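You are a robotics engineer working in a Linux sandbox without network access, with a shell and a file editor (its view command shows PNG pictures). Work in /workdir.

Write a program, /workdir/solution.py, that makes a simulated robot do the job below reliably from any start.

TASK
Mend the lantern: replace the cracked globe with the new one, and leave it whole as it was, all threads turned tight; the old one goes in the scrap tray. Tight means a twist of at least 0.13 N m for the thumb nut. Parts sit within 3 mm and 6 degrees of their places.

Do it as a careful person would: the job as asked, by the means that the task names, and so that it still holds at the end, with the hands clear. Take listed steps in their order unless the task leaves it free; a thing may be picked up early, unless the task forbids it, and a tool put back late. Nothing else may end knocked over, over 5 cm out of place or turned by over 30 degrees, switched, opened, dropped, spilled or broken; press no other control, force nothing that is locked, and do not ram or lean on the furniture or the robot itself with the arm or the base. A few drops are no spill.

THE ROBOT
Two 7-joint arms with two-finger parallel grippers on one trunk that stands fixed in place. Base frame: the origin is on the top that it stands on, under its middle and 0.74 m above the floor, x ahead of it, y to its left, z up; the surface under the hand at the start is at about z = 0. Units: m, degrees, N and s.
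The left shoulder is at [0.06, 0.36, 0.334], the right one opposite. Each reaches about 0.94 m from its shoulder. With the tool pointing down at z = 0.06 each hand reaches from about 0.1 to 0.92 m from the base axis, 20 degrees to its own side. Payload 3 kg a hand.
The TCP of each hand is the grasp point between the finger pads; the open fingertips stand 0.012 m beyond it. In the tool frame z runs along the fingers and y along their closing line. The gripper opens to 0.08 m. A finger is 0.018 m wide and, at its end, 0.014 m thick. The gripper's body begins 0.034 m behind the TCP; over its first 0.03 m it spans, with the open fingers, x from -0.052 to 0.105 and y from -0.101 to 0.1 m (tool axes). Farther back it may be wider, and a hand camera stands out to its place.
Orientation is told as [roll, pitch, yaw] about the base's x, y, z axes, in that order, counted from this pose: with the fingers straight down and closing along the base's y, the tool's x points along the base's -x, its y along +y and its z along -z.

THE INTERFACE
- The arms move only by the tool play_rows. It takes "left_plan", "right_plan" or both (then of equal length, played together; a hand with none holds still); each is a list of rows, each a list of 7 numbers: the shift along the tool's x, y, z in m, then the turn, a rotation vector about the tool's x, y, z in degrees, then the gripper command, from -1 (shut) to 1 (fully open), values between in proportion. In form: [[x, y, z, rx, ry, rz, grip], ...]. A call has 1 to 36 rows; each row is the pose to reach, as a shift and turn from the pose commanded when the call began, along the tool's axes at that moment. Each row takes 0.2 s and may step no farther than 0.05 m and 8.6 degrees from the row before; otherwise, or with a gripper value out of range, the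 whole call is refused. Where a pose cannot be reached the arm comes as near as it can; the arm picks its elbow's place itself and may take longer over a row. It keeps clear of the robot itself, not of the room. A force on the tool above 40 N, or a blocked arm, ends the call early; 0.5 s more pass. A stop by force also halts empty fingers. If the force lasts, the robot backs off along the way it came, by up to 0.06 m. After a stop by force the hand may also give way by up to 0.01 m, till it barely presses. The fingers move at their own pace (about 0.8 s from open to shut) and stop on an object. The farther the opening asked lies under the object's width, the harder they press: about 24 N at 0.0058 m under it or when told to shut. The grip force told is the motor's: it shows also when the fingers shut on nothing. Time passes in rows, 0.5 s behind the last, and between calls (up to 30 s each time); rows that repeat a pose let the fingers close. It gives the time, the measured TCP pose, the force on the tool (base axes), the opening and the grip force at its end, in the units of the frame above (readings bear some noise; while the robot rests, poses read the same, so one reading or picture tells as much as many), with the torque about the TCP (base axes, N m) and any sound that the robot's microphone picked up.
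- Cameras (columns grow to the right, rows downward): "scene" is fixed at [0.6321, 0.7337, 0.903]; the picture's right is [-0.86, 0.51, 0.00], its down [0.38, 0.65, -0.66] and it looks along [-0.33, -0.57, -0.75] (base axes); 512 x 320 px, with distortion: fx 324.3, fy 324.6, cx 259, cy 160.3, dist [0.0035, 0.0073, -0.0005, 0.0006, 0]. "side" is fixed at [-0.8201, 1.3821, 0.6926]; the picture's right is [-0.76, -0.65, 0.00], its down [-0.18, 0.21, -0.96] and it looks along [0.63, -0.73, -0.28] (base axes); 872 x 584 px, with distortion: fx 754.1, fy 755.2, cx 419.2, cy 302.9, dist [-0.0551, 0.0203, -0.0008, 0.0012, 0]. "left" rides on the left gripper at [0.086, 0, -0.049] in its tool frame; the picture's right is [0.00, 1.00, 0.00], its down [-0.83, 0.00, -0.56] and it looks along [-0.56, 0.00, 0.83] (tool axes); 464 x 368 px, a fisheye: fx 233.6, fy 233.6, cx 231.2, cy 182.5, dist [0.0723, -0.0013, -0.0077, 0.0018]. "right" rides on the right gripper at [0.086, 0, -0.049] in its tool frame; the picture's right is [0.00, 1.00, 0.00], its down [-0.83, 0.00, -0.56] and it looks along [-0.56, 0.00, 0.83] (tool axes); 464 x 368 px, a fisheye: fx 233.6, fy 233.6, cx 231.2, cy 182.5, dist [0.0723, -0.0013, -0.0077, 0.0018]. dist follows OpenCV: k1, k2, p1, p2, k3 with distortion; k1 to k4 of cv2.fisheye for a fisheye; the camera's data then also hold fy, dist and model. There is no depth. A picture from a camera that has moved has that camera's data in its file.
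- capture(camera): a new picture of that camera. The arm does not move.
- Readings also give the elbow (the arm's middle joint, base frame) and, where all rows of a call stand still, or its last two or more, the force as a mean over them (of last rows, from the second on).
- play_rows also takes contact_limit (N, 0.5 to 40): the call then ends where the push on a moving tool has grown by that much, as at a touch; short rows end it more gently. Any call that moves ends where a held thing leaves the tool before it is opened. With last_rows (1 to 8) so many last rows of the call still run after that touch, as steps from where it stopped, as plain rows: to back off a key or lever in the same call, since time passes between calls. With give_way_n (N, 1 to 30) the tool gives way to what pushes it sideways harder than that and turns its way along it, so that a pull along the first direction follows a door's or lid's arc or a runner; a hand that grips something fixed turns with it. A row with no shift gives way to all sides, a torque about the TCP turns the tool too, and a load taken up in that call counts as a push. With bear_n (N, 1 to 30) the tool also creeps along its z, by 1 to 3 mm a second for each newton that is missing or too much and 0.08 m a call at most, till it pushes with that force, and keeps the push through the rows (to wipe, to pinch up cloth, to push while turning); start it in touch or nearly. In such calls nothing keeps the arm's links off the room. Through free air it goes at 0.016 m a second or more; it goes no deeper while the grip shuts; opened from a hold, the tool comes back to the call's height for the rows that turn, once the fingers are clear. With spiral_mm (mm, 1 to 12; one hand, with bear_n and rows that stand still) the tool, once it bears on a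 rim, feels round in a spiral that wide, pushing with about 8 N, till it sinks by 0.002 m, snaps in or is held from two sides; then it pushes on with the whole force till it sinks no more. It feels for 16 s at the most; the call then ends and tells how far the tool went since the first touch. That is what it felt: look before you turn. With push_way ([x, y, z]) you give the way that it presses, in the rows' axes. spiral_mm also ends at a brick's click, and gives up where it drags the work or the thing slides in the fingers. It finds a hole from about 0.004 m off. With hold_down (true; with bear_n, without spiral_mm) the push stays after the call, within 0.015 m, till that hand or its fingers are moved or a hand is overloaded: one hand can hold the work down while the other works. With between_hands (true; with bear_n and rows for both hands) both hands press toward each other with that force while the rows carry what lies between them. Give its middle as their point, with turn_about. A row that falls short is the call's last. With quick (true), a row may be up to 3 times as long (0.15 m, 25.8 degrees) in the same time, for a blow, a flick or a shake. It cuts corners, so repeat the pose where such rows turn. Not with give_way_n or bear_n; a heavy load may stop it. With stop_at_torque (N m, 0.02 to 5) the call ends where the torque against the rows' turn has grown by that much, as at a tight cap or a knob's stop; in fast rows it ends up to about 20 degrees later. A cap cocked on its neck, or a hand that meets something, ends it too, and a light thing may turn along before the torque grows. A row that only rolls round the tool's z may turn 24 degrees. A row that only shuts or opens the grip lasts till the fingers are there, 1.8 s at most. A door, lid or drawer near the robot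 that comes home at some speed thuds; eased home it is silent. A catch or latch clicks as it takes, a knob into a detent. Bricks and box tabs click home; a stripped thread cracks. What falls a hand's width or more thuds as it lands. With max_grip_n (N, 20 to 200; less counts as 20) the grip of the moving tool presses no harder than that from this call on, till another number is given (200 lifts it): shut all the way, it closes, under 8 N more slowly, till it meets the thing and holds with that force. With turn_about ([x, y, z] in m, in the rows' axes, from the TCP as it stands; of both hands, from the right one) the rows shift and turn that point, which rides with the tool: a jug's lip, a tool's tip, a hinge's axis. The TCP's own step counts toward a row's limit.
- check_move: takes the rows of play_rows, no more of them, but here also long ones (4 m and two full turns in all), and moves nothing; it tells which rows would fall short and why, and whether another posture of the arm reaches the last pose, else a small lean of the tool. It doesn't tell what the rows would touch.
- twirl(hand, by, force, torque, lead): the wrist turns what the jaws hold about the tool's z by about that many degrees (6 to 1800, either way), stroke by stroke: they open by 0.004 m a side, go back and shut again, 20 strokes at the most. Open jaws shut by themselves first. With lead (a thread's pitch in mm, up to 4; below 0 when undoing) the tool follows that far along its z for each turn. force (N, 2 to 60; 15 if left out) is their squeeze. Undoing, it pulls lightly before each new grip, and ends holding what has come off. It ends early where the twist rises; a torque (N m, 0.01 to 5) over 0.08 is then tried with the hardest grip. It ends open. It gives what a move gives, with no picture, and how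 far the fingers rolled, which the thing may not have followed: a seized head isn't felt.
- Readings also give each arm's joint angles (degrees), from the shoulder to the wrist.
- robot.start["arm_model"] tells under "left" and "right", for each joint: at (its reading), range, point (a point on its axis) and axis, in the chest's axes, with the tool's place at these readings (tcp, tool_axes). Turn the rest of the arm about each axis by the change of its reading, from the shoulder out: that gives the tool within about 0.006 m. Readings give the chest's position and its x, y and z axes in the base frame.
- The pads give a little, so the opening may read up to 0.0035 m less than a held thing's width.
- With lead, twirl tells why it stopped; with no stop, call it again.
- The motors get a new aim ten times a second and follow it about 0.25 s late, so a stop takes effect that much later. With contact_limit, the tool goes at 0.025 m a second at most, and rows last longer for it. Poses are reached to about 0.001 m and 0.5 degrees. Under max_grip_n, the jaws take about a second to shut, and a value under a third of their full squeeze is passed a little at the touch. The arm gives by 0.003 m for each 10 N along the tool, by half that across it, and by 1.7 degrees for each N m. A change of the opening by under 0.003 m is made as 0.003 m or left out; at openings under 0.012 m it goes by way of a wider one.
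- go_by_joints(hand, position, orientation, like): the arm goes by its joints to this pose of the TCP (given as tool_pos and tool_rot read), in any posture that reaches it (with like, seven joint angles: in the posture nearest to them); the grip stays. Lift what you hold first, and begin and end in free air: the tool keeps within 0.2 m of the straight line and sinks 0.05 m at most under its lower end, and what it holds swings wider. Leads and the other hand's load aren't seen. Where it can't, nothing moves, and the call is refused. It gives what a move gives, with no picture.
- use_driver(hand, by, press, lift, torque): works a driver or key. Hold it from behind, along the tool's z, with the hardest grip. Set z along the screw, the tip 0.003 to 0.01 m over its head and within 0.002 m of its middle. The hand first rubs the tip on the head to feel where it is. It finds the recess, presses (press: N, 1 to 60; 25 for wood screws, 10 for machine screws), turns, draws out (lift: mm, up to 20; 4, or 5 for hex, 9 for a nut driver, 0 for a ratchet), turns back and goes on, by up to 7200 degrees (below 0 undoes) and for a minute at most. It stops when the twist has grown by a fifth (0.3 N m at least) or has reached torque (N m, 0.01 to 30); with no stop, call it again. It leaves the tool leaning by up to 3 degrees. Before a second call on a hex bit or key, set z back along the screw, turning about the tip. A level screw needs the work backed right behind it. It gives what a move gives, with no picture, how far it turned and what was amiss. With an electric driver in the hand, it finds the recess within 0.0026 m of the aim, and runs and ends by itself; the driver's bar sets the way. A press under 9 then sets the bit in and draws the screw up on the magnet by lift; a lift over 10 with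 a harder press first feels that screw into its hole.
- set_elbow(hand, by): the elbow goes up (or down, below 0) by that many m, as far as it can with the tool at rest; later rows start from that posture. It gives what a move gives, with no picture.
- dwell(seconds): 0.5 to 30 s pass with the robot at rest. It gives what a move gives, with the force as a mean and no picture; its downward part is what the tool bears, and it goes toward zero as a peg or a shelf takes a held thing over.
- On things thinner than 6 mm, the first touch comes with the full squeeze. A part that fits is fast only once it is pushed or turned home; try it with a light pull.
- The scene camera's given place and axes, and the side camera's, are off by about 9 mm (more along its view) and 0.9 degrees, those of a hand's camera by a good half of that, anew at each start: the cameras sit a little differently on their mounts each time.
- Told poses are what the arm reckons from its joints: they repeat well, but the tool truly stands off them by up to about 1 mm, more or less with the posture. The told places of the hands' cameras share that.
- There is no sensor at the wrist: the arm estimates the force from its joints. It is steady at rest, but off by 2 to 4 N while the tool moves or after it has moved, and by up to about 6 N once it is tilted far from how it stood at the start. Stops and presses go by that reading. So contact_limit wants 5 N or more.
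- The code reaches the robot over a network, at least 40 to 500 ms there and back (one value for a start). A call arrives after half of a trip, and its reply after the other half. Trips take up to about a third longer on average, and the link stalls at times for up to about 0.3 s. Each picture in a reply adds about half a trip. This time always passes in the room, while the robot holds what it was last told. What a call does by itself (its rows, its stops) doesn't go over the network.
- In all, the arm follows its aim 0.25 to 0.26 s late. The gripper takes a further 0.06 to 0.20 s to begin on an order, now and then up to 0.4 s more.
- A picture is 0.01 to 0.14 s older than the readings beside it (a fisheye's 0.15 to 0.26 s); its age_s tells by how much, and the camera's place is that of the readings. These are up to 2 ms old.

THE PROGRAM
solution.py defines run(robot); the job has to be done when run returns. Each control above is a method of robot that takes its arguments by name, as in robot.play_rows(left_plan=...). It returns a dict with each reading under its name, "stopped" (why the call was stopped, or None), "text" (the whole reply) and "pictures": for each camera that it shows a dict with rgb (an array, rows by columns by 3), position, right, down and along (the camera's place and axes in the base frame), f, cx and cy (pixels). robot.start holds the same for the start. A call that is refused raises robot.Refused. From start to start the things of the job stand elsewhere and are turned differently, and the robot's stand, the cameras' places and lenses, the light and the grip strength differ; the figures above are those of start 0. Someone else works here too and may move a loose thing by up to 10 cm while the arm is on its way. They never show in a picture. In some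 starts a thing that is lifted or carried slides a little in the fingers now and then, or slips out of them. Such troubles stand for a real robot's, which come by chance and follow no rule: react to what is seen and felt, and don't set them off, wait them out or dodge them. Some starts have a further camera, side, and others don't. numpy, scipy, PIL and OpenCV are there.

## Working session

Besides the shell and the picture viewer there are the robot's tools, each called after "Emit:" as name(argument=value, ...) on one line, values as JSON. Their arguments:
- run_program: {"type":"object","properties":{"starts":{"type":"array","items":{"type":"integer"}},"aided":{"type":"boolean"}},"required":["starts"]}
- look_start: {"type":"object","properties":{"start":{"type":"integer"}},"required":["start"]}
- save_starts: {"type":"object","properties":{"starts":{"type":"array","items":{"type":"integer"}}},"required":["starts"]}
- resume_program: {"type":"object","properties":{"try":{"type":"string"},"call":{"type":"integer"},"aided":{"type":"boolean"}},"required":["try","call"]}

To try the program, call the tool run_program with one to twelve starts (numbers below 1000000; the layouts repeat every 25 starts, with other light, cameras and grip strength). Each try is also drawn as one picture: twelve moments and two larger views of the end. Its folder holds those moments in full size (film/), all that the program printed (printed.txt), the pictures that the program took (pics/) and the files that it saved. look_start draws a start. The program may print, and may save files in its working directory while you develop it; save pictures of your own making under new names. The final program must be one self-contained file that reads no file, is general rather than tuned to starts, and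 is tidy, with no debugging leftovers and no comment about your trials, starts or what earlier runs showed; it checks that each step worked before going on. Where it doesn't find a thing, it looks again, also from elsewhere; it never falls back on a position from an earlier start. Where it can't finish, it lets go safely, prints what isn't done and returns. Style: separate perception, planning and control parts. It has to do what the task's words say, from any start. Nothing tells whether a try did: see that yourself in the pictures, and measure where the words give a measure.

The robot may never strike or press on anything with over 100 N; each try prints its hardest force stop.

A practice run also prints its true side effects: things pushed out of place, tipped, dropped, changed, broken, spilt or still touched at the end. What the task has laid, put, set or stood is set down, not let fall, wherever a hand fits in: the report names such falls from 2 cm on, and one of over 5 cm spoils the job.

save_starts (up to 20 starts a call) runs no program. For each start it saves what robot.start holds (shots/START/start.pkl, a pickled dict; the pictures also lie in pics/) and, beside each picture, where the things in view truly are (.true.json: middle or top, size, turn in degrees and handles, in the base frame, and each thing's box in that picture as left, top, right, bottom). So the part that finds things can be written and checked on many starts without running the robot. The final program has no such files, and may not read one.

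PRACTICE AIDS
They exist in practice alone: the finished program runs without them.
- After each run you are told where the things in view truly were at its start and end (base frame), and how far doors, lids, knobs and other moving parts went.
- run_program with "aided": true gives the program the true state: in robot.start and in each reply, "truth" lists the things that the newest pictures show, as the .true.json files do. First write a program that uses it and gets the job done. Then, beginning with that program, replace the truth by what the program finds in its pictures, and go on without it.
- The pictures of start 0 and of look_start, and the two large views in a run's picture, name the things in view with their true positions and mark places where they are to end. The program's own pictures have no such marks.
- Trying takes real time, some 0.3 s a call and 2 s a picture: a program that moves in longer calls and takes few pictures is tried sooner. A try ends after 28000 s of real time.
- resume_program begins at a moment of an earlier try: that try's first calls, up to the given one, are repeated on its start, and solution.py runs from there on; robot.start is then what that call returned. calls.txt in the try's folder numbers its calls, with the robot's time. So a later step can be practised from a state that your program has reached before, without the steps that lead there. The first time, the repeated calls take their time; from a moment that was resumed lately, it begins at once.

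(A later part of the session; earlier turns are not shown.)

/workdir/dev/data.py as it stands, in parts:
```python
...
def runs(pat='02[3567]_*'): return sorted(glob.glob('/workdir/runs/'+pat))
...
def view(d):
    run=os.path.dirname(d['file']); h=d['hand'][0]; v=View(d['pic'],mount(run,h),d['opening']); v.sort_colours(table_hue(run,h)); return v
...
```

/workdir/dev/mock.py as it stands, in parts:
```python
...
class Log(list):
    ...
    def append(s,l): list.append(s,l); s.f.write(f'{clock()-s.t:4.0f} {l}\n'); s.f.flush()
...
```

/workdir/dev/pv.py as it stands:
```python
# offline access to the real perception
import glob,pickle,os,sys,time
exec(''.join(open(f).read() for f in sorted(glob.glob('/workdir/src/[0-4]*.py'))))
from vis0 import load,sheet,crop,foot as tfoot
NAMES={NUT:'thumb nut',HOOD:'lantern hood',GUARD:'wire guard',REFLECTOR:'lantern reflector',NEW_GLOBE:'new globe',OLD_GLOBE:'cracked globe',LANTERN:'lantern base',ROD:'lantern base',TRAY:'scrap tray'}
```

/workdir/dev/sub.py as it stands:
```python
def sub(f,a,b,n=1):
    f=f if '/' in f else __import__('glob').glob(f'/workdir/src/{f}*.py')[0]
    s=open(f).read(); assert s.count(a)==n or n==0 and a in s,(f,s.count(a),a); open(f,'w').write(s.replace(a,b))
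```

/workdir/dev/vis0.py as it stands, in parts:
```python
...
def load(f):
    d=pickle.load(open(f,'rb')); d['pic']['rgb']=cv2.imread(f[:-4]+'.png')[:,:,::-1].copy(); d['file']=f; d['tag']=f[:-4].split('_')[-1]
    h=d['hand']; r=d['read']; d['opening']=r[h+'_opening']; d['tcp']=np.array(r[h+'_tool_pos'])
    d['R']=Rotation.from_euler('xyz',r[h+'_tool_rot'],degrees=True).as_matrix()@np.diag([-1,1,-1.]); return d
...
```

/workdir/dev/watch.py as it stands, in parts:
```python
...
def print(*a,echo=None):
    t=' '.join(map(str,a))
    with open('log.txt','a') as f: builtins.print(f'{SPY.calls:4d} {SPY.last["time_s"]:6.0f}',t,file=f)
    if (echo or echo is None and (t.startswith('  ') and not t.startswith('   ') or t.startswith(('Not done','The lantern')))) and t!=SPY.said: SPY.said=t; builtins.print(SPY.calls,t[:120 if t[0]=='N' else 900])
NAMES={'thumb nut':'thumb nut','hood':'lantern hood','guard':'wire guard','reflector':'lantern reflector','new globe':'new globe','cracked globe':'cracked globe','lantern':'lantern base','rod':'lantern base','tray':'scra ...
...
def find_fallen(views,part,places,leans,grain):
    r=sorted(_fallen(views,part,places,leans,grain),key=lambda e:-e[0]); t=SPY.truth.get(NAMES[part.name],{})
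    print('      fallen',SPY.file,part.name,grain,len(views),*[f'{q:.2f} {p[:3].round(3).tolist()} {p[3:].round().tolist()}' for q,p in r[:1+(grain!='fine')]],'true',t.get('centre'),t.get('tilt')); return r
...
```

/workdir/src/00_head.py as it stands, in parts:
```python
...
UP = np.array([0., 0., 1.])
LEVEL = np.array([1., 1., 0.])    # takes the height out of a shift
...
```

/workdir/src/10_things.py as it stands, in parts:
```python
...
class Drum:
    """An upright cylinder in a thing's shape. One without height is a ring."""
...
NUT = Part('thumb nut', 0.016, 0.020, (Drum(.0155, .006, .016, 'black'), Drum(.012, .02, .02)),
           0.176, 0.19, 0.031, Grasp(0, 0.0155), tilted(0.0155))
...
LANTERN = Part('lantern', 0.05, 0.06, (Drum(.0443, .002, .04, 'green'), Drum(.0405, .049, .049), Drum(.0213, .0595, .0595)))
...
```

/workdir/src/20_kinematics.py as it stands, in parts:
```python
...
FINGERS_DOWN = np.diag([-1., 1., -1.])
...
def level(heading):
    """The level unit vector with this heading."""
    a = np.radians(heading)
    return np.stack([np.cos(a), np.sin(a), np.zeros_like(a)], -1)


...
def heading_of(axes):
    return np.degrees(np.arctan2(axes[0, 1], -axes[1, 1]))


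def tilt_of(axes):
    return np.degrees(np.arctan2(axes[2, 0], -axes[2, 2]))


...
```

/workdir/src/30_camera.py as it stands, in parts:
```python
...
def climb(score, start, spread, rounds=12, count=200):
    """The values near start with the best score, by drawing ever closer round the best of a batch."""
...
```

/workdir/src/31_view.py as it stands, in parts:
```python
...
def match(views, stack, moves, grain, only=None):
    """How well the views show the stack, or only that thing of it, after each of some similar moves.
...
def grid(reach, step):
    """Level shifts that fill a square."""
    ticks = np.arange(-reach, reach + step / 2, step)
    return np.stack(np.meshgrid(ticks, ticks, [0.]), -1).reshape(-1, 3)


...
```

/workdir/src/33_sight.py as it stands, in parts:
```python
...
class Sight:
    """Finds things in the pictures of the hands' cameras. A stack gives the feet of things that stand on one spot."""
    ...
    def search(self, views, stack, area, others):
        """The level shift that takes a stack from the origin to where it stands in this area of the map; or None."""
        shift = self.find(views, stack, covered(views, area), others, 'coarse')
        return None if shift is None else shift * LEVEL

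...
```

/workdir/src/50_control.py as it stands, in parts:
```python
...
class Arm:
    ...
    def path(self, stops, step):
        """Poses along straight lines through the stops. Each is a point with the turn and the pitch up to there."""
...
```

View /workdir/pics/m.png

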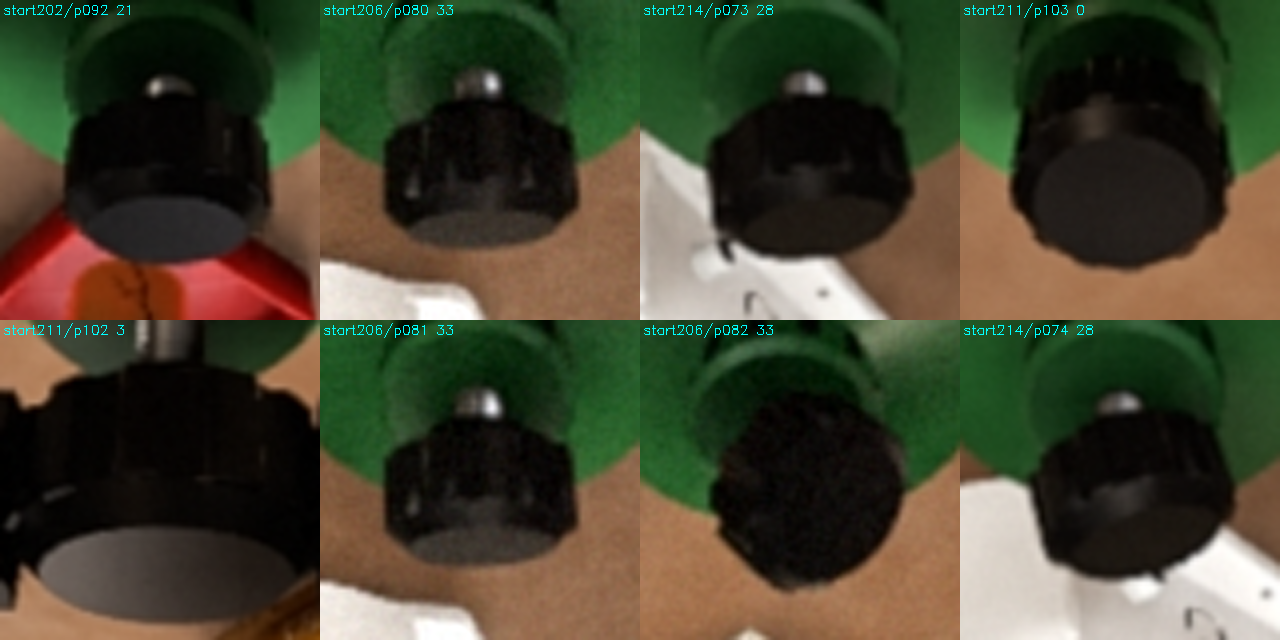

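```bash
cd /workdir/dev; cat data.py; cat > a_.py <<'E'
from data import *
import re
def foot(T):
    t=T['lantern base']; a=np.radians(t['yaw']); c=t['centre']; return np.array([c[0]-.003*np.cos(a),c[1]-.003*np.sin(a),0])
R=[]
for f in sorted(glob.glob('/workdir/runs/0[3-5]*/p*_held.pkl')):
    d=pickle.load(open(f,'rb'))
    if d['meta'].get('part')!='thumb nut' or 'thumb nut' not in d['truth']: continue
    T=d['truth']; h=d['hand']; rd=d['read']; tcp=np.array(rd[h+'_tool_pos'])
    ax=Rotation.from_euler('xyz',rd[h+'_tool_rot'],degrees=True).as_matrix()@FINGERS_DOWN
    n=np.array(T['thumb nut']['centre']); L=foot(T); Le=d['meta']['feet'].get('lantern')
    if Le is None or np.linalg.norm((n-L)[:2])>.02: continue
    g=lambda v:(ax.T@(v*LEVEL))[:2]*1e3
    R.append([*g(n-L),*g(n-tcp),*g(L-Le)])
    print(f[14:-9],'nut-rod',g(n-L).round(1),'nut-tcp',g(n-tcp).round(1),'rod-est',g(L-Le).round(1),'tilt',T['thumb nut']['tilt'],'z',n[2],round(tcp[2],4))
print(np.mean(R,0).round(2),np.std(R,0).round(2))
E
python3 a_.py
```

```text
from pv import *
def runs(pat='02[3567]_*'): return sorted(glob.glob('/workdir/runs/'+pat))
MC=pickle.load(open('mounts2.pkl','rb')) if os.path.exists('mounts2.pkl') else {}
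def mount(run,h):
    if (run,h) not in MC:
        ps=[load(f)['pic'] for f in sorted(glob.glob(f'{run}/p*_{h}_survey.pkl'))[:4]]
        MC[run,h]=find_mount(ps) if ps else None; pickle.dump(MC,open('mounts2.pkl','wb'))
    return MC[run,h]
def feet(d):
    o={}
    for p,n in NAMES.items():
        t=d['truth'].get(n)
        if t is None and p is TRAY and 'lamp scrap' in d['truth']: t=dict(centre=d['truth']['lamp scrap']['top'])
        if t is None or t.get('tilt',0)>0: continue
        if p is TRAY: o[p]=np.array(t['centre'][:2]+[0.])
        else: o[p]=tfoot(dict(d,seen={n}),n)
    return o
def stacks(d):
    F=feet(d); out=[]
    for p in F:
        s={q:f for q,f in F.items() if np.hypot(*(f-F[p])[:2])<.02}
        if next(iter(s)) is p and any(NAMES[q] in d['seen'] for q in s): out.append(s)
    return out
def table_hue(run,h):
    key=(run,h,'t')
    if key not in MC:
        g=np.moveaxis(np.mgrid[.15:.45:.01,-.35:.35:.01,0:1],0,-1).reshape(-1,3); T=[]
        for f in glob.glob(f'{run}/p*_{h}_survey.pkl'):
            d=load(f); v=View(d['pic'],mount(run,h),d['opening']); U=v.pixels(g); T.append(sample(v.hue,U)[sample(v.clear,U)>.99])
        T=np.concatenate(T); t=np.median(T,0)
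        for _ in range(5): t=T[np.linalg.norm(T-t,axis=1)<.1].mean(0)
        MC[key]=t; pickle.dump(MC,open('mounts2.pkl','wb'))
    return MC[key]
def view(d):
    run=os.path.dirname(d['file']); h=d['hand'][0]; v=View(d['pic'],mount(run,h),d['opening']); v.sort_colours(table_hue(run,h)); return v
def pics(tags,pat='02[3567]_*'):
    for run in runs(pat):
        for f in sorted(glob.glob(f'{run}/p*.pkl')):
            if f[:-4].split('_')[-1] in tags: yield load(f)
def label(s): return '+'.join(p.name.replace('thumb ','').replace(' globe','')[:4] for p in s if p is not ROD)
032_start0/p063_r nut-rod [-0.5 -1.4] nut-tcp [-0.3  0.2] rod-est [0.5 1.7] tilt 0 z 0.199 0.2044
032_start10/p065_r nut-rod [-1.1  0.9] nut-tcp [-1.6  0. ] rod-est [ 0.  -1.7] tilt 1 z 0.198 0.2036
032_start12/p069_r nut-rod [-1.7 -1.7] nut-tcp [-2.4 -0.6] rod-est [-0.5  1.1] tilt 3 z 0.199 0.2036
032_start14/p063_r nut-rod [-0.4 -0.6] nut-tcp [-0.2  0.1] rod-est [1.3 1.3] tilt 0 z 0.198 0.2038
032_start18/p087_r nut-rod [-3.4 -0.1] nut-tcp [-2.1 -0.4] rod-est [ 0.9 -1.2] tilt 1 z 0.2 0.2057
032_start2/p083_l nut-rod [-0.9  0.8] nut-tcp [-3.8  0.6] rod-est [-2.5 -0.4] tilt 1 z 0.198 0.2038
044_start117/p068_r nut-rod [0.5 1.3] nut-tcp [ 0.6 -0.3] rod-est [ 0.6 -1.6] tilt 0 z 0.199 0.204
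044_start118/p068_r nut-rod [-1.8 -1.1] nut-tcp [-0.2  0.2] rod-est [1.7 1.6] tilt 0 z 0.199 0.2046
044_start119/p085_r nut-rod [-1.2 -1.2] nut-tcp [0.4 0.1] rod-est [1.3 1.7] tilt 0 z 0.199 0.2044
044_start120/p065_l nut-rod [-1.4  0.5] nut-tcp [-1.7 -0.2] rod-est [ 0.  -0.4] tilt 0 z 0.199 0.2045
044_start121/p073_l nut-rod [-4.1 -0.2] nut-tcp [-1.8 -0.2] rod-est [1.4 0.5] tilt 0 z 0.2 0.2055
044_start122/p074_r nut-rod [-0.4 -1.8] nut-tcp [ 0.2 -0.3] rod-est [0.1 1.8] tilt 0 z 0.199 0.2055
044_start124/p074_r nut-rod [-1.9 -2.6] nut-tcp [ 0.  -0.6] rod-est [0.8 1.6] tilt 1 z 0.2 0.2056
052_start203/p183_r nut-rod [-1.8  1. ] nut-tcp [-1.8 -0.8] rod-est [ 0.2 -2.1] tilt 1 z 0.199 0.2039
052_start204/p079_r nut-rod [-1.4  0.7] nut-tcp [-1.8  0.2] rod-est [-0. -1.] tilt 1 z 0.198 0.2036
052_start205/p113_r nut-rod [-1.  1.] nut-tcp [-2.4  0.7] rod-est [-1.1 -0.6] tilt 0 z 0.198 0.2034
052_start210/p093_r nut-rod [ 0.2 -1.4] nut-tcp [ 0.5 -0.2] rod-est [0.6 1.3] tilt 0 z 0.199 0.2047
052_start211/p102_l nut-rod [-0.8 -0. ] nut-tcp [-0.7  0.3] rod-est [0.1 0.2] tilt 3 z 0.198 0.2037
052_start212/p071_r nut-rod [-1.2 -0.4] nut-tcp [0.3 0.2] rod-est [2.  0.3] tilt 1 z 0.198 0.2036
052_start213/p094_r nut-rod [-2.1 -2.3] nut-tcp [-0.1  0.1] rod-est [1.2 2. ] tilt 1 z 0.2 0.2056
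[-1.31 -0.44 -0.94 -0.04  0.43  0.3 ] [1.06 1.17 1.21 0.38 0.99 1.31]
```

```bash
cd /workdir/dev; cat pv.py | head -30; cat ../src/30_camera.py; cat ../src/31_view.py
```

```text
# offline access to the real perception
import glob,pickle,os,sys,time
exec(''.join(open(f).read() for f in sorted(glob.glob('/workdir/src/[0-4]*.py'))))
from vis0 import load,sheet,crop,foot as tfoot
NAMES={NUT:'thumb nut',HOOD:'lantern hood',GUARD:'wire guard',REFLECTOR:'lantern reflector',NEW_GLOBE:'new globe',OLD_GLOBE:'cracked globe',LANTERN:'lantern base',ROD:'lantern base',TRAY:'scrap tray'}
# ---------------------------------------------------------------- perception: the hand cameras

CAMERA = np.array([0.086, 0., -0.049])    # in the tool's frame
CAMERA_TILT = 34.
CAMERA_AXES = Rotation.from_euler('zy', [90, -CAMERA_TILT], degrees=True).as_matrix()
MOUNT_SPREAD = np.array([0.004, 0.004, 0.008, 0.008, 0.008, 0.008])   # in m and radians
# Corners of an open finger, and two points on the edge of the gripper's body, in the tool's frame.
HAND_CORNERS = np.array([(8.9, 55, 9.2), (8.5, 49.8, 9.8), (7.7, 40.2, 10.2), (9, 55, -4.1), (9.9, 48.9, -5.7),
                         (-8.9, 48.1, -6), (-9, 40, -5.2), (9.8, 66.6, -22.7), (-9.1, 55.4, -20.6), (9.2, 67.1, -31.4),
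                         (14.4, 0, -35), (14.4, 80, -35), (-9, 40, 10), (-9, 52, -35)]) / 1000
# Edges between these corners, each with its brighter side on the same hand.
HAND_EDGES = ((1, 4), (4, 5), (2, 1), (5, 6), (3, 0), (7, 3), (9, 7), (5, 8), (11, 10))
FINGER_PIECES = ((0, 2, 12, 6, 5, 3), (3, 5, 8, 7), (7, 8, 13, 9))


def project(lens, points):
    """The pixels of points that are given in a fisheye's axes."""
    x, y, z = np.moveaxis(np.float32(points), -1, 0)
    off_axis = np.hypot(x, y) + 1e-9
    angle = np.minimum(np.arctan2(off_axis, z), 1.5)
    scale = angle * np.polyval(np.float32([*lens['dist'][::-1], 1]), angle * angle) / off_axis
    return np.float32(np.stack([lens['f'] * scale * x + lens['cx'], lens['fy'] * scale * y + lens['cy']], -1))


def sample(image, pixels):
    """The image's values at these pixels; zero outside it."""
    shape = pixels.shape[:-1] + image.shape[2:]
    if not pixels.size:
        return np.zeros(shape, np.float32)
    return cv2.remap(np.float32(image), pixels.reshape(-1, pixels.shape[-2], 2), None, cv2.INTER_LINEAR).reshape(shape)


def climb(score, start, spread, rounds=12, count=200):
    """The values near start with the best score, by drawing ever closer round the best of a batch."""
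    random, best, cover = np.random.default_rng(0), np.array(start, float), np.diag(np.square(spread))
    for _ in range(rounds):
        batch = random.multivariate_normal(best, cover, count, method='cholesky')
        elite = batch[np.argsort(-score(batch))[:count // 8]]
        cover = 0.3 * cover + 0.7 * (elite - best).T @ (elite - best) / len(elite)
        best = elite.mean(0)
    return best


def find_mount(pictures):
    """How a camera truly sits on its hand (a shift and a turn in its axes), from where it shows the open fingers."""
    ends = np.array([HAND_CORNERS[list(edge[::side])] * [1, side, 1] for edge in HAND_EDGES for side in (1, -1)])
    shares = np.linspace(0.2, 0.8, 7)[:, None, None]
    points, onward = ((ends[:, 0] + s * (ends[:, 1] - ends[:, 0]) - CAMERA).reshape(-1, 3) @ CAMERA_AXES
                      for s in (shares, shares + 0.02))
    brightness = np.log(np.float32(np.median([picture['rgb'][..., 2] for picture in pictures], 0)) + 25)

    def pixels(points, mounts):
        return project(pictures[0], (points - mounts[:, None, :3]) @ Rotation.from_rotvec(mounts[:, 3:]).as_matrix())

    def score(mounts):
        place = pixels(points, mounts)
        along = pixels(onward, mounts) - place
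        across = along[..., ::-1] * [1, -1] / np.linalg.norm(along, axis=-1, keepdims=True)
        return (sample(slope, place) * across).sum((1, 2)) - 0.1 * blur * np.square(mounts / MOUNT_SPREAD).sum(1)

    mount = np.zeros(6)
    for blur, share in ((6, 1.2), (3, 0.4), (1.2, 0.15)):
        slope = np.dstack(np.gradient(cv2.GaussianBlur(brightness, (0, 0), blur))[::-1]) * blur * 2.5
        mount = climb(score, mount, MOUNT_SPREAD * [share, share, share, 0.5, 0.5, 0.5], 16, 400)
    return mount


SPACING = {'fine': 0.018, 'coarse': 0.035}    # radians between the points of an outline


def ramp(value, low, high):
    return np.clip((value - low) / (high - low), 0, 1)


def edge_map(rgb):
    """For each pixel the cosine and sine of twice an edge's direction, scaled from 0 (no edge) to 1 (on an edge)."""
    down, right = np.gradient(cv2.GaussianBlur(np.sqrt(np.float32(rgb) + 8), (0, 0), 1.), axis=(0, 1))
    xx, yy, xy = (right * right).sum(2), (down * down).sum(2), (right * down).sum(2)
    scale = cv2.dilate(xx + yy, np.ones((3, 3))) + 4 * np.median(xx + yy) + 0.03
    return np.dstack([xx - yy, 2 * xy]) / scale[..., None]


class View:
    """A picture from a hand's camera, with the camera's true place."""

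    def __init__(self, picture, mount, opening):
        told = np.column_stack([picture[name] for name in ('right', 'down', 'along')])
        self.picture = picture
        self.eye, self.axes = picture['position'] + told @ mount[:3], told @ Rotation.from_rotvec(mount[3:]).as_matrix()
        self.tool_axes = told @ CAMERA_AXES.T
        self.tcp = picture['position'] - self.tool_axes @ CAMERA
        logs = np.log(cv2.GaussianBlur(np.float32(picture['rgb']), (0, 0), 1.2) + 6)
        self.hue, self.light = logs[..., ::2] - logs[..., 1:2], logs.mean(2)
        edges = edge_map(picture['rgb'])
        self.edges = {'fine': edges, 'coarse': 1.4 * cv2.GaussianBlur(edges, (0, 0), 1.8)}
        self.colours = {}
        rows, columns = np.indices(self.light.shape)
        self.clear = np.uint8(np.hypot(rows - picture['cy'], columns - picture['cx']) < 1.15 * picture['f'])
        for side in (-1, 1):
            corners = (HAND_CORNERS - [0, 0.04 - opening / 2, 0]) * [1, side, 1]
            for piece in FINGER_PIECES:
                self.hide(self.tcp + corners[list(piece)] @ self.tool_axes.T)
        for y in np.arange(-0.1, 0.1, 0.02):
            body = [(0.0144, y + step, z) for step in (0, 0.02) for z in (-0.035, -0.06)]
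            self.hide(self.tcp + body @ self.tool_axes.T)

    def pixels(self, points):
        return project(self.picture, (points - self.eye) @ self.axes)

    def hide(self, points):
        """Leave out what lies behind the solid with these corners."""
        hull = cv2.convexHull(np.int32(np.round(self.pixels(points))))
        cv2.fillConvexPoly(self.clear, hull, 0)
        cv2.polylines(self.clear, [hull], True, 0, 5)

    def without(self, things):
        """The same view less what these things hide. things lists them with their feet."""
        view = copy(self)
        view.clear = self.clear.copy()
        for thing, foot in things:
            if thing is not TRAY and (foot - self.eye) @ self.axes[:, 2] > 0:
                view.hide(np.concatenate([foot + height * UP + drum.radius * level(np.arange(0., 360., 15))
                                          for drum in thing.shape for height in (drum.bottom, drum.top)]))
        return view

    def sort_colours(self, table_hue):
        """Rate each pixel for each colour. Hues count from the table's, which takes out the camera's cast."""
        red, blue = np.moveaxis(self.hue - np.float32(table_hue), -1, 0)
        table = 1 - ramp(np.hypot((red + 0.7 * blue) / 0.11, (blue - red + 0.05) / 0.2), 0.8, 1.2)
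        light = self.light - np.average(self.light, weights=table + 0.01)
        green, scarlet = ramp(-red, 0.35, 0.55), ramp(red + blue, 0.3, 0.6)
        pale = ramp(blue - red, 0.1, 0.25) * ramp(light, -0.7, -0.3) * (1 - green)
        self.colours = dict(table=table, green=green, red=scarlet, amber=ramp(-blue, 0.15, 0.35) * (1 - green),
                            pale=pale, glass=pale, white=pale * ramp(light, 0.15, 0.35),
                            black=ramp(-light, 0.4, 0.8) * (1 - green) * (1 - scarlet),
                            edge=np.linalg.norm(self.edges['fine'], axis=2))

    def rate(self, outline, points, tangents, grain):
        """How well the picture bears out each point of the outline, for each of n placings; and which are in sight."""
        pixels = self.pixels(points)
        rating = np.zeros(pixels.shape[:2], np.float32)
        for colour in set(outline.colours):
            some = outline.colours == colour
            if colour:
                rating[:, some] = sample(self.colours[colour], pixels[:, some])
            else:
                middle = points[:, some].mean(0)
                x, y = (self.pixels(middle + 0.001 * tangents[some]) - self.pixels(middle)).T
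                direction = np.column_stack([y * y - x * x, -2 * x * y]) / (x * x + y * y + 1e-9)[:, None]
                rating[:, some] = (sample(self.edges[grain], pixels[:, some]) * direction).sum(-1)
        return rating, sample(self.clear, pixels)


class Outline:
    """What a camera sees of a stack of things: points on their edges, and points on their faces with their colours."""

    def __init__(self, stack, eye, spacing):
        """stack gives each thing's foot; spacing is the angle between points as seen from the eye."""
        drums = [(thing, drum, foot + drum.offset) for thing, foot in stack.items()
                 for drum in (GLOBE_RIM if thing is NEW_GLOBE and LANTERN in stack else thing.shape)]
        pieces = []
        for thing, drum, foot in drums:
            step = spacing * np.linalg.norm(foot + drum.top * UP - eye)
            headings = np.linspace(0, 360, int(6.3 * drum.radius / step) + 6, endpoint=False) + 7777 * drum.radius
            toward = (eye - foot)[:2]
            facing = np.degrees(np.arctan2(toward[1], toward[0]))
            half = np.degrees(np.arccos(drum.radius / max(drum.radius, np.hypot(*toward))))
            heights = np.arange(drum.bottom + step / 2, drum.top, 1.5 * step)[:, None, None] * UP
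            sides, front = (foot + (heights + drum.radius * level(facing + half * np.array([-share, share]))).reshape(-1, 3)
                            for share in (1, 0.5))
            if drum.edged:
                pieces += [(thing, foot + drum.radius * level(headings) + height * UP, level(headings + 90), '')
                           for height in {drum.bottom, drum.top} if drum.radius > 0.003] + [(thing, sides, UP, '')]
            if drum.colour:
                pieces.append((thing, front, UP, drum.colour))
            if drum.colour not in ('', 'glass'):
                pieces += [(thing, foot + 0.8 * drum.radius * level(headings[::2]) + height * UP, UP, drum.colour)
                           for height in {drum.bottom, drum.top}]
        owners, points, tangents, colours = (np.concatenate(column) for column in zip(*(
            (np.full(len(points), thing), points, np.broadcast_to(tangent, points.shape), np.full(len(points), colour, object))
            for thing, points, tangent, colour in pieces)))
        rays = eye - points
        seen = (colours != '') | (tangents[:, 2] > 0) | (np.abs((tangents * rays).sum(1)) < 0.8 * np.linalg.norm(rays, axis=1))
        for thing, drum, foot in drums:
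            if drum.colour:
                first, last = np.sort(np.clip((foot[2] + [[drum.bottom], [drum.top]] - points[:, 2]) / rays[:, 2], 0, 1), 0)
                offset = (points - foot)[:, :2]
                nearest = np.clip(-(offset * rays[:, :2]).sum(1) / np.square(rays[:, :2]).sum(1), first, last)
                behind = (np.linalg.norm(offset + nearest[:, None] * rays[:, :2], axis=1) < drum.radius - 0.0006) & (last > 1e-4)
                seen &= ~behind | ((drum.colour == 'glass') & (colours == ''))
        self.points, self.tangents, self.owners, self.colours = points[seen], tangents[seen], owners[seen], colours[seen]


def shifted(stack, shift):
    return {thing: foot + shift for thing, foot in stack.items()}


def match(views, stack, moves, grain, only=None):
    """How well the views show the stack, or only that thing of it, after each of some similar moves.

    A move is a shift. It may come with a turn about the origin (a rotation vector), which is made first.
    """
    turns = Rotation.from_rotvec(np.pad(moves, ((0, 0), (0, 6 - moves.shape[1])))[:, 3:])
    turns, usual = turns.inv().as_matrix(), turns.mean()
    sums = np.zeros((2, 3, len(moves)))
    for view in views:
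        outline = Outline(stack, usual.inv().apply(view.eye - moves[:, :3].mean(0)), SPACING[grain])
        rating, seen = view.rate(outline, outline.points @ turns + moves[:, None, :3], usual.apply(outline.tangents), grain)
        counts = (outline.owners == only) | (only is None)
        for total, some in zip(sums, (counts & (outline.colours == ''), counts & (outline.colours != ''))):
            total += (rating * seen)[:, some].sum(1), seen[:, some].sum(1), np.full(len(moves), some.sum())
    edges, colours = sums[:, 0] / np.maximum(sums[:, 1], 0.4 * sums[:, 2] + 1e-6)
    if sums[:, 2, 0].all():
        return edges * (0.6 + 0.6 * colours) + 0.1 * colours
    return 1.2 * edges if sums[0, 2, 0] else colours - 0.25


def grid(reach, step):
    """Level shifts that fill a square."""
    ticks = np.arange(-reach, reach + step / 2, step)
    return np.stack(np.meshgrid(ticks, ticks, [0.]), -1).reshape(-1, 3)


def best_guesses(score, guesses, tile):
    """The best guess of each group, the likeliest first.

    A guess begins with a shift. Those of a group lie in one square of that width and are otherwise alike.
    """
    groups = np.unique(np.column_stack([np.round(guesses[:, :3] / tile), guesses[:, 3:]]), axis=0, return_inverse=True)[1]
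    found = []
    for some in (guesses[groups == index] for index in np.unique(groups)):
        scores = score(some)
        found.append((scores.max(), some[scores.argmax()]))
    return [guess for _, guess in sorted(found, key=lambda entry: -entry[0])]
```

```bash
cd /workdir/dev; cat > a_.py <<'E'
from data import *
import re,collections
G=collections.defaultdict(list)
for run in runs('0[345][24]_*'):
    if not os.path.exists(run+'/log.txt'): continue
    for l in open(run+'/log.txt'):
        m=re.search(r'find (p\d+_(\w)_(look|base|left|stroke)) (.*?) (\d) shift (\[.*?\]) q (\S+) top (\S+) err (\[.*?\])',l)
        if not m: continue
        d=pickle.load(open(f'{run}/{m[1]}.pkl','rb')); pic=d['pic']; h=d['hand']
        sh,err=np.array(eval(m[6])),np.array(eval(m[9])+[0])
        if np.abs(err).max()>6: continue
        foot=d['meta']['feet'][m[4]]; P=next(p for p in NAMES if p.name==m[4])
        hgt={'lantern':.1}.get(m[4],P.height*.6)
        ray=foot+hgt*UP-np.array(pic['position']); rd=d['read']
        ax=Rotation.from_euler('xyz',rd[h+'_tool_rot'],degrees=True).as_matrix()@FINGERS_DOWN
        hd=heading_of(ax); a,b=level(hd),level(hd+90)
        e2=err-sh[2]*ray/ray[2]
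        G[m[4],m[5],m[3],round(tilt_of(ax)/25)*25,'far' if np.linalg.norm(ray)>(.26 if m[4]=='lantern' else .18) else 'near'].append([err@a,err@b,sh[2],e2@a,ray@a/ray[2],np.linalg.norm(ray)])
for k,v in sorted(G.items()):
    v=np.array(v)
    if len(v)>7: print(*k,len(v),'mean',v.mean(0).round(2),'sd',v.std(0)[:4].round(2))
E
python3 a_.py
```

```text
cracked globe 1 look 0 far 15 mean [-0.11  0.15 -0.37  0.01  0.35  0.26] sd [0.82 1.26 0.63 0.74]
cracked globe 1 look 0 near 15 mean [ 0.05  0.1  -0.32  0.27  0.7   0.15] sd [0.79 0.97 0.49 0.83]
cracked globe 1 look 50 far 11 mean [-0.93  0.4   0.37 -0.95  0.04  0.29] sd [1.44 1.1  0.47 1.44]
cracked globe 1 look 50 near 11 mean [-0.74 -0.32  0.01 -0.74  0.07  0.17] sd [1.14 0.97 0.42 1.14]
cracked globe 2 left 75 far 12 mean [-1.46  0.32  0.2  -1.38 -0.41  0.18] sd [0.95 0.87 0.5  0.98]
cracked globe 2 left 75 near 19 mean [-0.18  0.17 -0.39 -0.33 -0.41  0.18] sd [1.15 0.87 0.54 1.1 ]
cracked globe 2 look 75 far 90 mean [-0.45  0.01  0.37 -0.36 -0.28  0.26] sd [2.11 0.94 0.79 2.2 ]
guard 1 left 75 far 33 mean [-0.81  0.49 -0.49 -0.98 -0.34  0.21] sd [1.21 1.1  0.48 1.23]
guard 1 look 75 far 66 mean [-1.73  0.49 -0.3  -1.82 -0.29  0.25] sd [1.2  1.28 0.39 1.22]
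hood 1 left 0 near 34 mean [ 0.11  0.23  0.33 -0.12  0.72  0.15] sd [1.12 1.15 0.54 1.27]
hood 1 look 0 far 33 mean [-0.18  0.62 -0.79  0.07  0.32  0.28] sd [1.3  1.25 0.46 1.39]
hood 1 look 0 near 31 mean [0.41 0.17 0.44 0.1  0.72 0.15] sd [1.07 1.1  0.61 1.3 ]
lantern 2 base 75 near 90 mean [-0.2   0.36 -0.35 -0.33 -0.35  0.21] sd [1.02 1.05 0.67 1.  ]
lantern 3 base 75 near 128 mean [-0.33  0.06 -0.76 -0.57 -0.31  0.22] sd [1.42 1.14 0.4  1.45]
lantern 3 left 75 near 43 mean [-0.04  0.34 -0.64 -0.31 -0.42  0.17] sd [1.05 1.29 0.45 1.06]
lantern 4 base 75 near 34 mean [-1.04  0.46  0.11 -1.01 -0.29  0.24] sd [1.04 1.55 0.48 1.01]
lantern 4 left 75 near 30 mean [-0.56  0.11 -0.21 -0.63 -0.34  0.21] sd [1.04 1.2  0.64 1.09]
lantern 4 look 75 near 76 mean [-0.74  0.27  0.01 -0.74 -0.36  0.21] sd [1.08 1.17 0.49 1.08]
lantern 5 base 0 near 33 mean [ 0.07  0.17 -0.09  0.12  0.46  0.21] sd [1.28 1.15 0.79 1.41]
lantern 5 left 75 near 30 mean [-1.15  0.44  0.29 -1.05 -0.33  0.22] sd [0.89 1.45 0.41 0.84]
lantern 5 look 75 near 38 mean [-1.2   0.55  0.29 -1.12 -0.28  0.24] sd [1.23 1.4  0.43 1.18]
lantern 6 base 0 near 32 mean [-0.58  0.38 -0.34 -0.44  0.41  0.22] sd [1.22 1.09 0.61 1.34]
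lantern 6 left 0 near 30 mean [-0.07  0.15 -0.03 -0.05  0.47  0.2 ] sd [1.17 1.19 0.58 1.3 ]
lantern 6 look 0 near 35 mean [-0.2   0.26 -0.21 -0.1   0.46  0.21] sd [1.13 1.06 0.65 1.19]
lantern 7 left 0 near 107 mean [-0.41  0.13 -0.15 -0.34  0.42  0.22] sd [1.32 0.95 0.54 1.37]
lantern 7 look 0 near 113 mean [-0.41  0.2  -0.18 -0.33  0.42  0.22] sd [1.21 0.97 0.55 1.3 ]
lantern 7 stroke 0 near 1441 mean [ 0.21 -0.04  0.33  0.01  0.6   0.17] sd [1.05 1.18 0.5  1.18]
new globe 1 left 75 near 10 mean [ 0.52  0.66 -0.93  0.15 -0.4   0.18] sd [0.39 1.01 0.42 0.55]
new globe 1 look 75 far 58 mean [-0.5   0.7  -0.83 -0.71 -0.27  0.27] sd [1.76 1.5  0.47 1.76]
new globe 1 look 75 near 31 mean [ 0.14  0.04 -0.74 -0.16 -0.41  0.18] sd [0.86 1.09 0.39 0.86]
thumb nut 1 left 0 near 34 mean [ 0.87  0.35  1.6  -0.36  0.77  0.14] sd [1.28 0.95 0.71 1.35]
thumb nut 1 look 0 far 32 mean [ 0.01  0.72  0.54 -0.16  0.31  0.29] sd [1.48 1.01 0.46 1.43]
thumb nut 1 look 0 near 31 mean [ 0.81  0.25  1.67 -0.47  0.77  0.14] sd [1.11 0.91 0.79 1.31]
tray 2 left 0 near 11 mean [-1.05  0.57 -0.19 -0.94  0.58  0.17] sd [2.54 2.67 0.67 2.51]
tray 2 left 50 far 9 mean [-0.02  1.2  -0.14 -0.02  0.06  0.19] sd [2.3  1.92 0.53 2.32]
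```

```bash
cd /workdir/dev; cat > a_.py <<'E'
from data import *
import re
D=[]
for run in runs('0[45][24]_*'):
    if not os.path.exists(run+'/log.txt'): continue
    for l in open(run+'/log.txt'):
        m=re.search(r'find (p\d+_(\w)_(look)) (thumb nut) (\d) shift (\[.*?\]) q (\S+) top (\S+) err (\[.*?\])',l)
        if not m: continue
        d=load(f'{run}/{m[1]}.pkl'); f=d['meta']['feet']['thumb nut']+np.array(eval(m[6]))*LEVEL/1e3
        if d['truth']['thumb nut']['tilt']>0: continue
        v=view(d); D.append((v,f,np.array(d['truth']['thumb nut']['centre'])-.01*UP,np.linalg.norm(v.eye-f)<.2))
print(len(D))
def test(shape,D=D):
    P=replace(NUT,shape=shape); R=[]
    for v,f,t,near in D:
        s=climb(lambda mv:match([v],{P:f},mv,'fine')-.01*np.square(mv[:,2]/.002),np.zeros(3),[.002,.002,.001],8,80)
        hd=heading_of(v.tool_axes); e=(f+s-t)*1e3
        R.append([match([v],{P:f},s[None],'fine')[0],e@level(hd),e@level(hd+90),s[2]*1e3,near])
    R=np.array(R)
    print([(d.radius,d.bottom,d.top) for d in shape]); 
    for n in (1,0): r=R[R[:,4]==n]; print('    ',r.mean(0)[:4].round(2),r.std(0)[:4].round(2),'min q',r[:,0].min().round(2))
test(NUT.shape)
test((Drum(.016,.006,.016,'black'),Drum(.012,.02,.02)))
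test((Drum(.016,.006,.017,'black'),Drum(.0125,.02,.02)))
test((Drum(.0157,.007,.017,'black'),Drum(.0125,.02,.02)))
test((Drum(.0157,.005,.016,'black'),Drum(.0125,.02,.02)))
E
OMP_NUM_THREADS=1 python3 a_.py; grep -h "lantern 7" ../runs/0[345][24]_*/log.txt | grep -E "_(look|left) " | sed -e 's/.* top //' -e 's/ err.*//' | sort -n | awk '{a[NR]=$1} END{print NR; for(i=1;i<=25;i++) printf "%s ",a[i]; print a[int(NR/2)]}'
```

```text
47
[(0.0155, 0.006, 0.016), (0.012, 0.02, 0.02)]
     [0.66 0.74 0.44 1.63] [0.09 1.03 0.95 0.86] min q 0.41
     [ 0.76 -0.12  0.83  0.52] [0.1  1.32 1.12 0.45] min q 0.54
[(0.016, 0.006, 0.016), (0.012, 0.02, 0.02)]
     [ 0.67 -0.68  0.47 -0.1 ] [0.09 1.   0.93 0.64] min q 0.41
     [ 0.78 -0.57  0.87 -0.65] [0.09 1.35 1.1  0.71] min q 0.59
[(0.016, 0.006, 0.017), (0.0125, 0.02, 0.02)]
     [ 0.63 -1.44  0.44 -1.31] [0.08 1.02 0.91 0.52] min q 0.38
     [ 0.75 -0.85  0.86 -1.12] [0.07 1.32 1.1  0.57] min q 0.57
[(0.0157, 0.007, 0.017), (0.0125, 0.02, 0.02)]
     [ 0.61 -0.07  0.43  0.08] [0.08 1.06 0.97 0.76] min q 0.38
     [ 0.73 -0.37  0.83 -0.2 ] [0.1  1.36 1.1  0.48] min q 0.52
[(0.0157, 0.005, 0.016), (0.0125, 0.02, 0.02)]
     [ 0.64 -0.75  0.45  0.09] [0.09 1.07 0.94 0.8 ] min q 0.41
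     [ 0.75 -0.78  0.85 -0.01] [0.09 1.4  1.1  0.34] min q 0.53
220
0.15 0.21 0.36 0.41 0.43 0.44 0.44 0.45 0.45 0.46 0.46 0.46 0.47 0.47 0.47 0.48 0.48 0.48 0.48 0.49 0.49 0.49 0.49 0.49 0.49 0.6
```

```bash
cd /workdir/dev; python3 - <<'E'
from sub import sub
sub('10',"Drum(.0155, .006, .016, 'black'), Drum(.012, .02, .02)),\n","Drum(.016, .006, .016, 'black'), Drum(.012, .02, .02)),\n")
sub('51',"""        stages = ((meeting, 0.005), (meeting - 0.012, 0.002), (goal[2] + 0.004, 0.005))
        stages = [(height, step, 12) for height, step in stages if height > goal[2] + 0.003] + [(goal[2] - 0.006, 0.0008, 8)]
        for height, step, limit in stages:
""","""        long_way = [(meeting - 0.012, 0.002, 12), (goal[2] + 0.004, 0.005, 12)] * int(meeting > goal[2] + 0.016)
        for height, step, limit in ((max(meeting, goal[2] + 0.004), 0.005, 12), *long_way, (goal[2] - 0.006, 0.0008, 8)):
""")
E
cat > a_.py <<'E'
from data import *
import re
R=[]
for run in runs('0[45][24]_*'):
    if not os.path.exists(run+'/log.txt'): continue
    for l in open(run+'/log.txt'):
        m=re.search(r'find (p\d+_(\w)_(look|left|seek)) (lantern) (7) shift (\[.*?\]) q (\S+) top (\S+) err (\[.*?\])',l)
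        if not m: continue
        d=load(f'{run}/{m[1]}.pkl'); sh=np.array(eval(m[6]))/1e3; F=d['meta']['feet']; v=view(d); t=d['truth']['thumb nut']
        st={p:F[p.name]+sh for p in NAMES if p.name in F and np.linalg.norm((F[p.name]-F['lantern'])[:2])<.01}
        top=match([v],st,np.zeros((1,3)),'fine',NUT)[0]
        pl=st[NUT]+grid(.003,.003); 
        r=[max(Sight.find_fallen([v],NUT,pl,lean,'fine'),key=lambda e:e[0]) for lean in (0,25)]
        R.append((t['tilt'],top,r[0][0],r[1][0],r[1][1][4],st[NUT][2]))
        if t['tilt']>3 or top<.44 or r[1][0]>r[0][0]-.03: print(run[-12:],m[1],np.round(R[-1],2))
R=np.array(R); g=R[R[:,0]<4]; print(len(g),np.percentile(g[:,1:5],[0,5,50,100],axis=0).round(2))
E
OMP_NUM_THREADS=1 python3 a_.py
```

```text
052_start202 p092_l_left [21.    0.36  0.43  0.57 21.04  0.18]
052_start206 p080_r_left [33.    0.2   0.38  0.47 27.47  0.19]
052_start206 p082_r_seek [33.    0.12  0.42  0.62 30.48  0.19]
052_start206 p100_l_seek [33.    0.14  0.44  0.46 27.47  0.18]
052_start214 p073_r_left [28.    0.16  0.45  0.61 26.85  0.18]
052_start214 p075_r_seek [28.    0.2   0.53  0.64 25.97  0.18]
052_start214 p093_r_seek [28.    0.2   0.46  0.61 26.94  0.18]
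052_start214 p111_r_seek [28.    0.22  0.51  0.62 26.58  0.18]
052_start214 p129_r_seek [28.    0.14  0.38  0.62 25.79  0.18]
127 [[ 0.46  0.47  0.35 17.42]
 [ 0.51  0.52  0.4  19.19]
 [ 0.6   0.64  0.49 22.72]
 [ 0.69  0.73  0.6  27.35]]
```

```bash
cd /workdir/dev; cat > a_.py <<'E'
from data import *
import re
R=[]
for run in runs('0[345][24]_*'):
    if not os.path.exists(run+'/log.txt'): continue
    for l in open(run+'/log.txt'):
        m=re.search(r'find (p\d+_(\w)_(look|base)) (lantern) ([56]) shift (\[.*?\]) q (\S+) top (\S+) err (\[.*?\])',l)
        if not m or m[5]=='5' and m[3]=='look' or m[5]=='6' and m[3]=='base': continue
        d=load(f'{run}/{m[1]}.pkl'); sh=np.array(eval(m[6]))/1e3; F=d['meta']['feet']; v=view(d)
        st={p:F[p.name]+sh for p in NAMES if p.name in F and np.linalg.norm((F[p.name]-F['lantern'])[:2])<.01}
        st[NUT]=st[LANTERN]+.1835*UP
        top=match([v],st,np.zeros((1,3)),'fine',NUT)[0]
        pl=np.concatenate([st[LANTERN]*LEVEL+NUT.seat*UP+grid(.021,.003)+r*UP for r in (0,.008)])
        r=[max(Sight.find_fallen([v],NUT,pl,lean,'fine'),key=lambda e:e[0]) for lean in (0,25)]
        R.append((int(m[5]),top,r[0][0],r[1][0],r[1][1][4]))
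R=np.array(R)
for n in (5,6): g=R[R[:,0]==n]; print(len(g),np.percentile(g[:,1:5],[0,50,90,100],axis=0).round(2))
E
OMP_NUM_THREADS=1 python3 a_.py
```

```text
33 [[-5.000e-02  3.000e-02  8.000e-02  2.354e+01]
 [-1.000e-02  9.000e-02  1.300e-01  2.506e+01]
 [ 1.000e-02  2.200e-01  2.900e-01  2.716e+01]
 [ 4.000e-02  2.500e-01  3.400e-01  3.030e+01]]
35 [[-6.000e-02  1.600e-01  1.900e-01  2.364e+01]
 [-3.000e-02  2.200e-01  2.500e-01  2.491e+01]
 [-0.000e+00  2.500e-01  3.200e-01  2.614e+01]
 [ 1.000e-02  3.800e-01  4.500e-01  2.749e+01]]
```

```bash
cd /workdir/dev; sed -i 's/grid(.021,.003)/grid(.003,.003)/' a_.py; echo "np.set_printoptions(suppress=True)" > b_.py; sed -i '2a np.set_printoptions(suppress=True)' a_.py; OMP_NUM_THREADS=1 python3 a_.py; awk '/put on the reflector/{f=1} f' ../runs/052_start209/log.txt | cut -c1-190 | head -22; grep -n "reflector" ../runs/052_start209/log.txt | cut -c1-190 | sed -n 1,14p
```

```text
33 [[-0.05 -0.08  0.04 23.16]
 [-0.01  0.05  0.1  25.68]
 [ 0.01  0.08  0.14 27.32]
 [ 0.04  0.24  0.29 28.55]]
35 [[-0.06  0.03  0.2  23.08]
 [-0.03  0.21  0.24 24.18]
 [-0.    0.24  0.27 24.9 ]
 [ 0.01  0.32  0.46 25.64]]
 320    565 put on the reflector
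 322    567       [truth] p047_r_base reflector off [-0.7, -2.7, 2.5] tilt 14
 322    567       find p047_r_base lantern 3 shift [-0.1, -0.6, -1.2] q 0.49 top 0.57 err [1.3, 0.4]
 324    569       [truth] p048_r_base reflector off [-0.7, -2.7, 2.5] tilt 14
 324    569       find p048_r_base lantern 3 shift [-0.1, 0.4, -0.7] q 0.53 top 0.71 err [1.2, 0.8]
 325    571      right tilt 75 hd 165.0 goal [0.08 0.16 0.12] merit 0.2
 327    572       [truth] p049_r_look reflector off [-0.7, -2.7, 2.5] tilt 14
 327    572       find p049_r_look cracked globe 2 shift [4.5, -3.6, 1.2] q 0.47 top 0.37 err [2.2, 0.0]
 329    574       [truth] p050_r_look reflector off [-5.2, 1.0, 2.5] tilt 14
 329    574       find p050_r_look cracked globe 2 shift [-0.2, 0.2, -0.2] q 0.46 top 0.38 err [2.0, 0.2]
 332    581   the fingers did not get the reflector: they are 0.055 m apart
 334    589      recovered; missing [] load None
 334    589 put on the reflector
 343    608       [truth] p051_l_base reflector off [-7.0, 1.8, 3.5] tilt 17
 343    608       find p051_l_base lantern 3 shift [-3.3, 0.3, -0.4] q 0.42 top 0.55 err [-2.1, 1.1]
 345    610       [truth] p052_l_base reflector off [-7.0, 1.8, 3.5] tilt 17
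 345    610       find p052_l_base lantern 3 shift [0.0, 0.1, -0.6] q 0.46 top 0.68 err [-2.1, 1.2]
 346    612      left tilt 75 hd 165.0 goal [0.08 0.16 0.12] merit -2.1
 348    613       [truth] p053_l_look reflector off [-7.0, 1.8, 3.5] tilt 17
 348    613       find p053_l_look cracked globe 2 shift [-6.5, 0.9, 0.9] q 0.53 top 0.42 err [-4.5, 1.2]
 350    615       [truth] p054_l_look reflector off [-0.5, 0.8, 3.5] tilt 17
 350    615       find p054_l_look cracked globe 2 shift [3.2, -0.2, 0.3] q 0.58 top 0.39 err [-1.3, 0.9]
78: 262    449      recovered; missing ['cracked globe', 'reflector'] load None
81: 266    454       [truth] p037_r_seek reflector off [1.2, -5.3, 2.5] tilt 14
83: 270    459       [truth] p038_r_seek reflector off [1.2, -5.3, 2.5] tilt 14
87: 274    474       [truth] p039_r_look reflector off [-0.7, -2.7, 2.5] tilt 14
89: 276    477       [truth] p040_r_look reflector off [-0.7, -2.7, 2.5] tilt 14
95: 287    498       [truth] p041_r_left reflector off [-0.7, -2.7, 2.5] tilt 14
98: 295    520       [truth] p042_r_base reflector off [-0.7, -2.7, 2.5] tilt 14
100: 297    522       [truth] p043_r_base reflector off [-0.7, -2.7, 2.5] tilt 14
103: 302    530       [truth] p044_r_look reflector off [-0.7, -2.7, 2.5] tilt 14
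105: 304    532       [truth] p045_r_look reflector off [-0.7, -2.7, 2.5] tilt 14
111: 319    562       [truth] p046_r_left reflector off [-0.7, -2.7, 2.5] tilt 14
113: 320    565 put on the reflector
114: 322    567       [truth] p047_r_base reflector off [-0.7, -2.7, 2.5] tilt 14
116: 324    569       [truth] p048_r_base reflector off [-0.7, -2.7, 2.5] tilt 14
```

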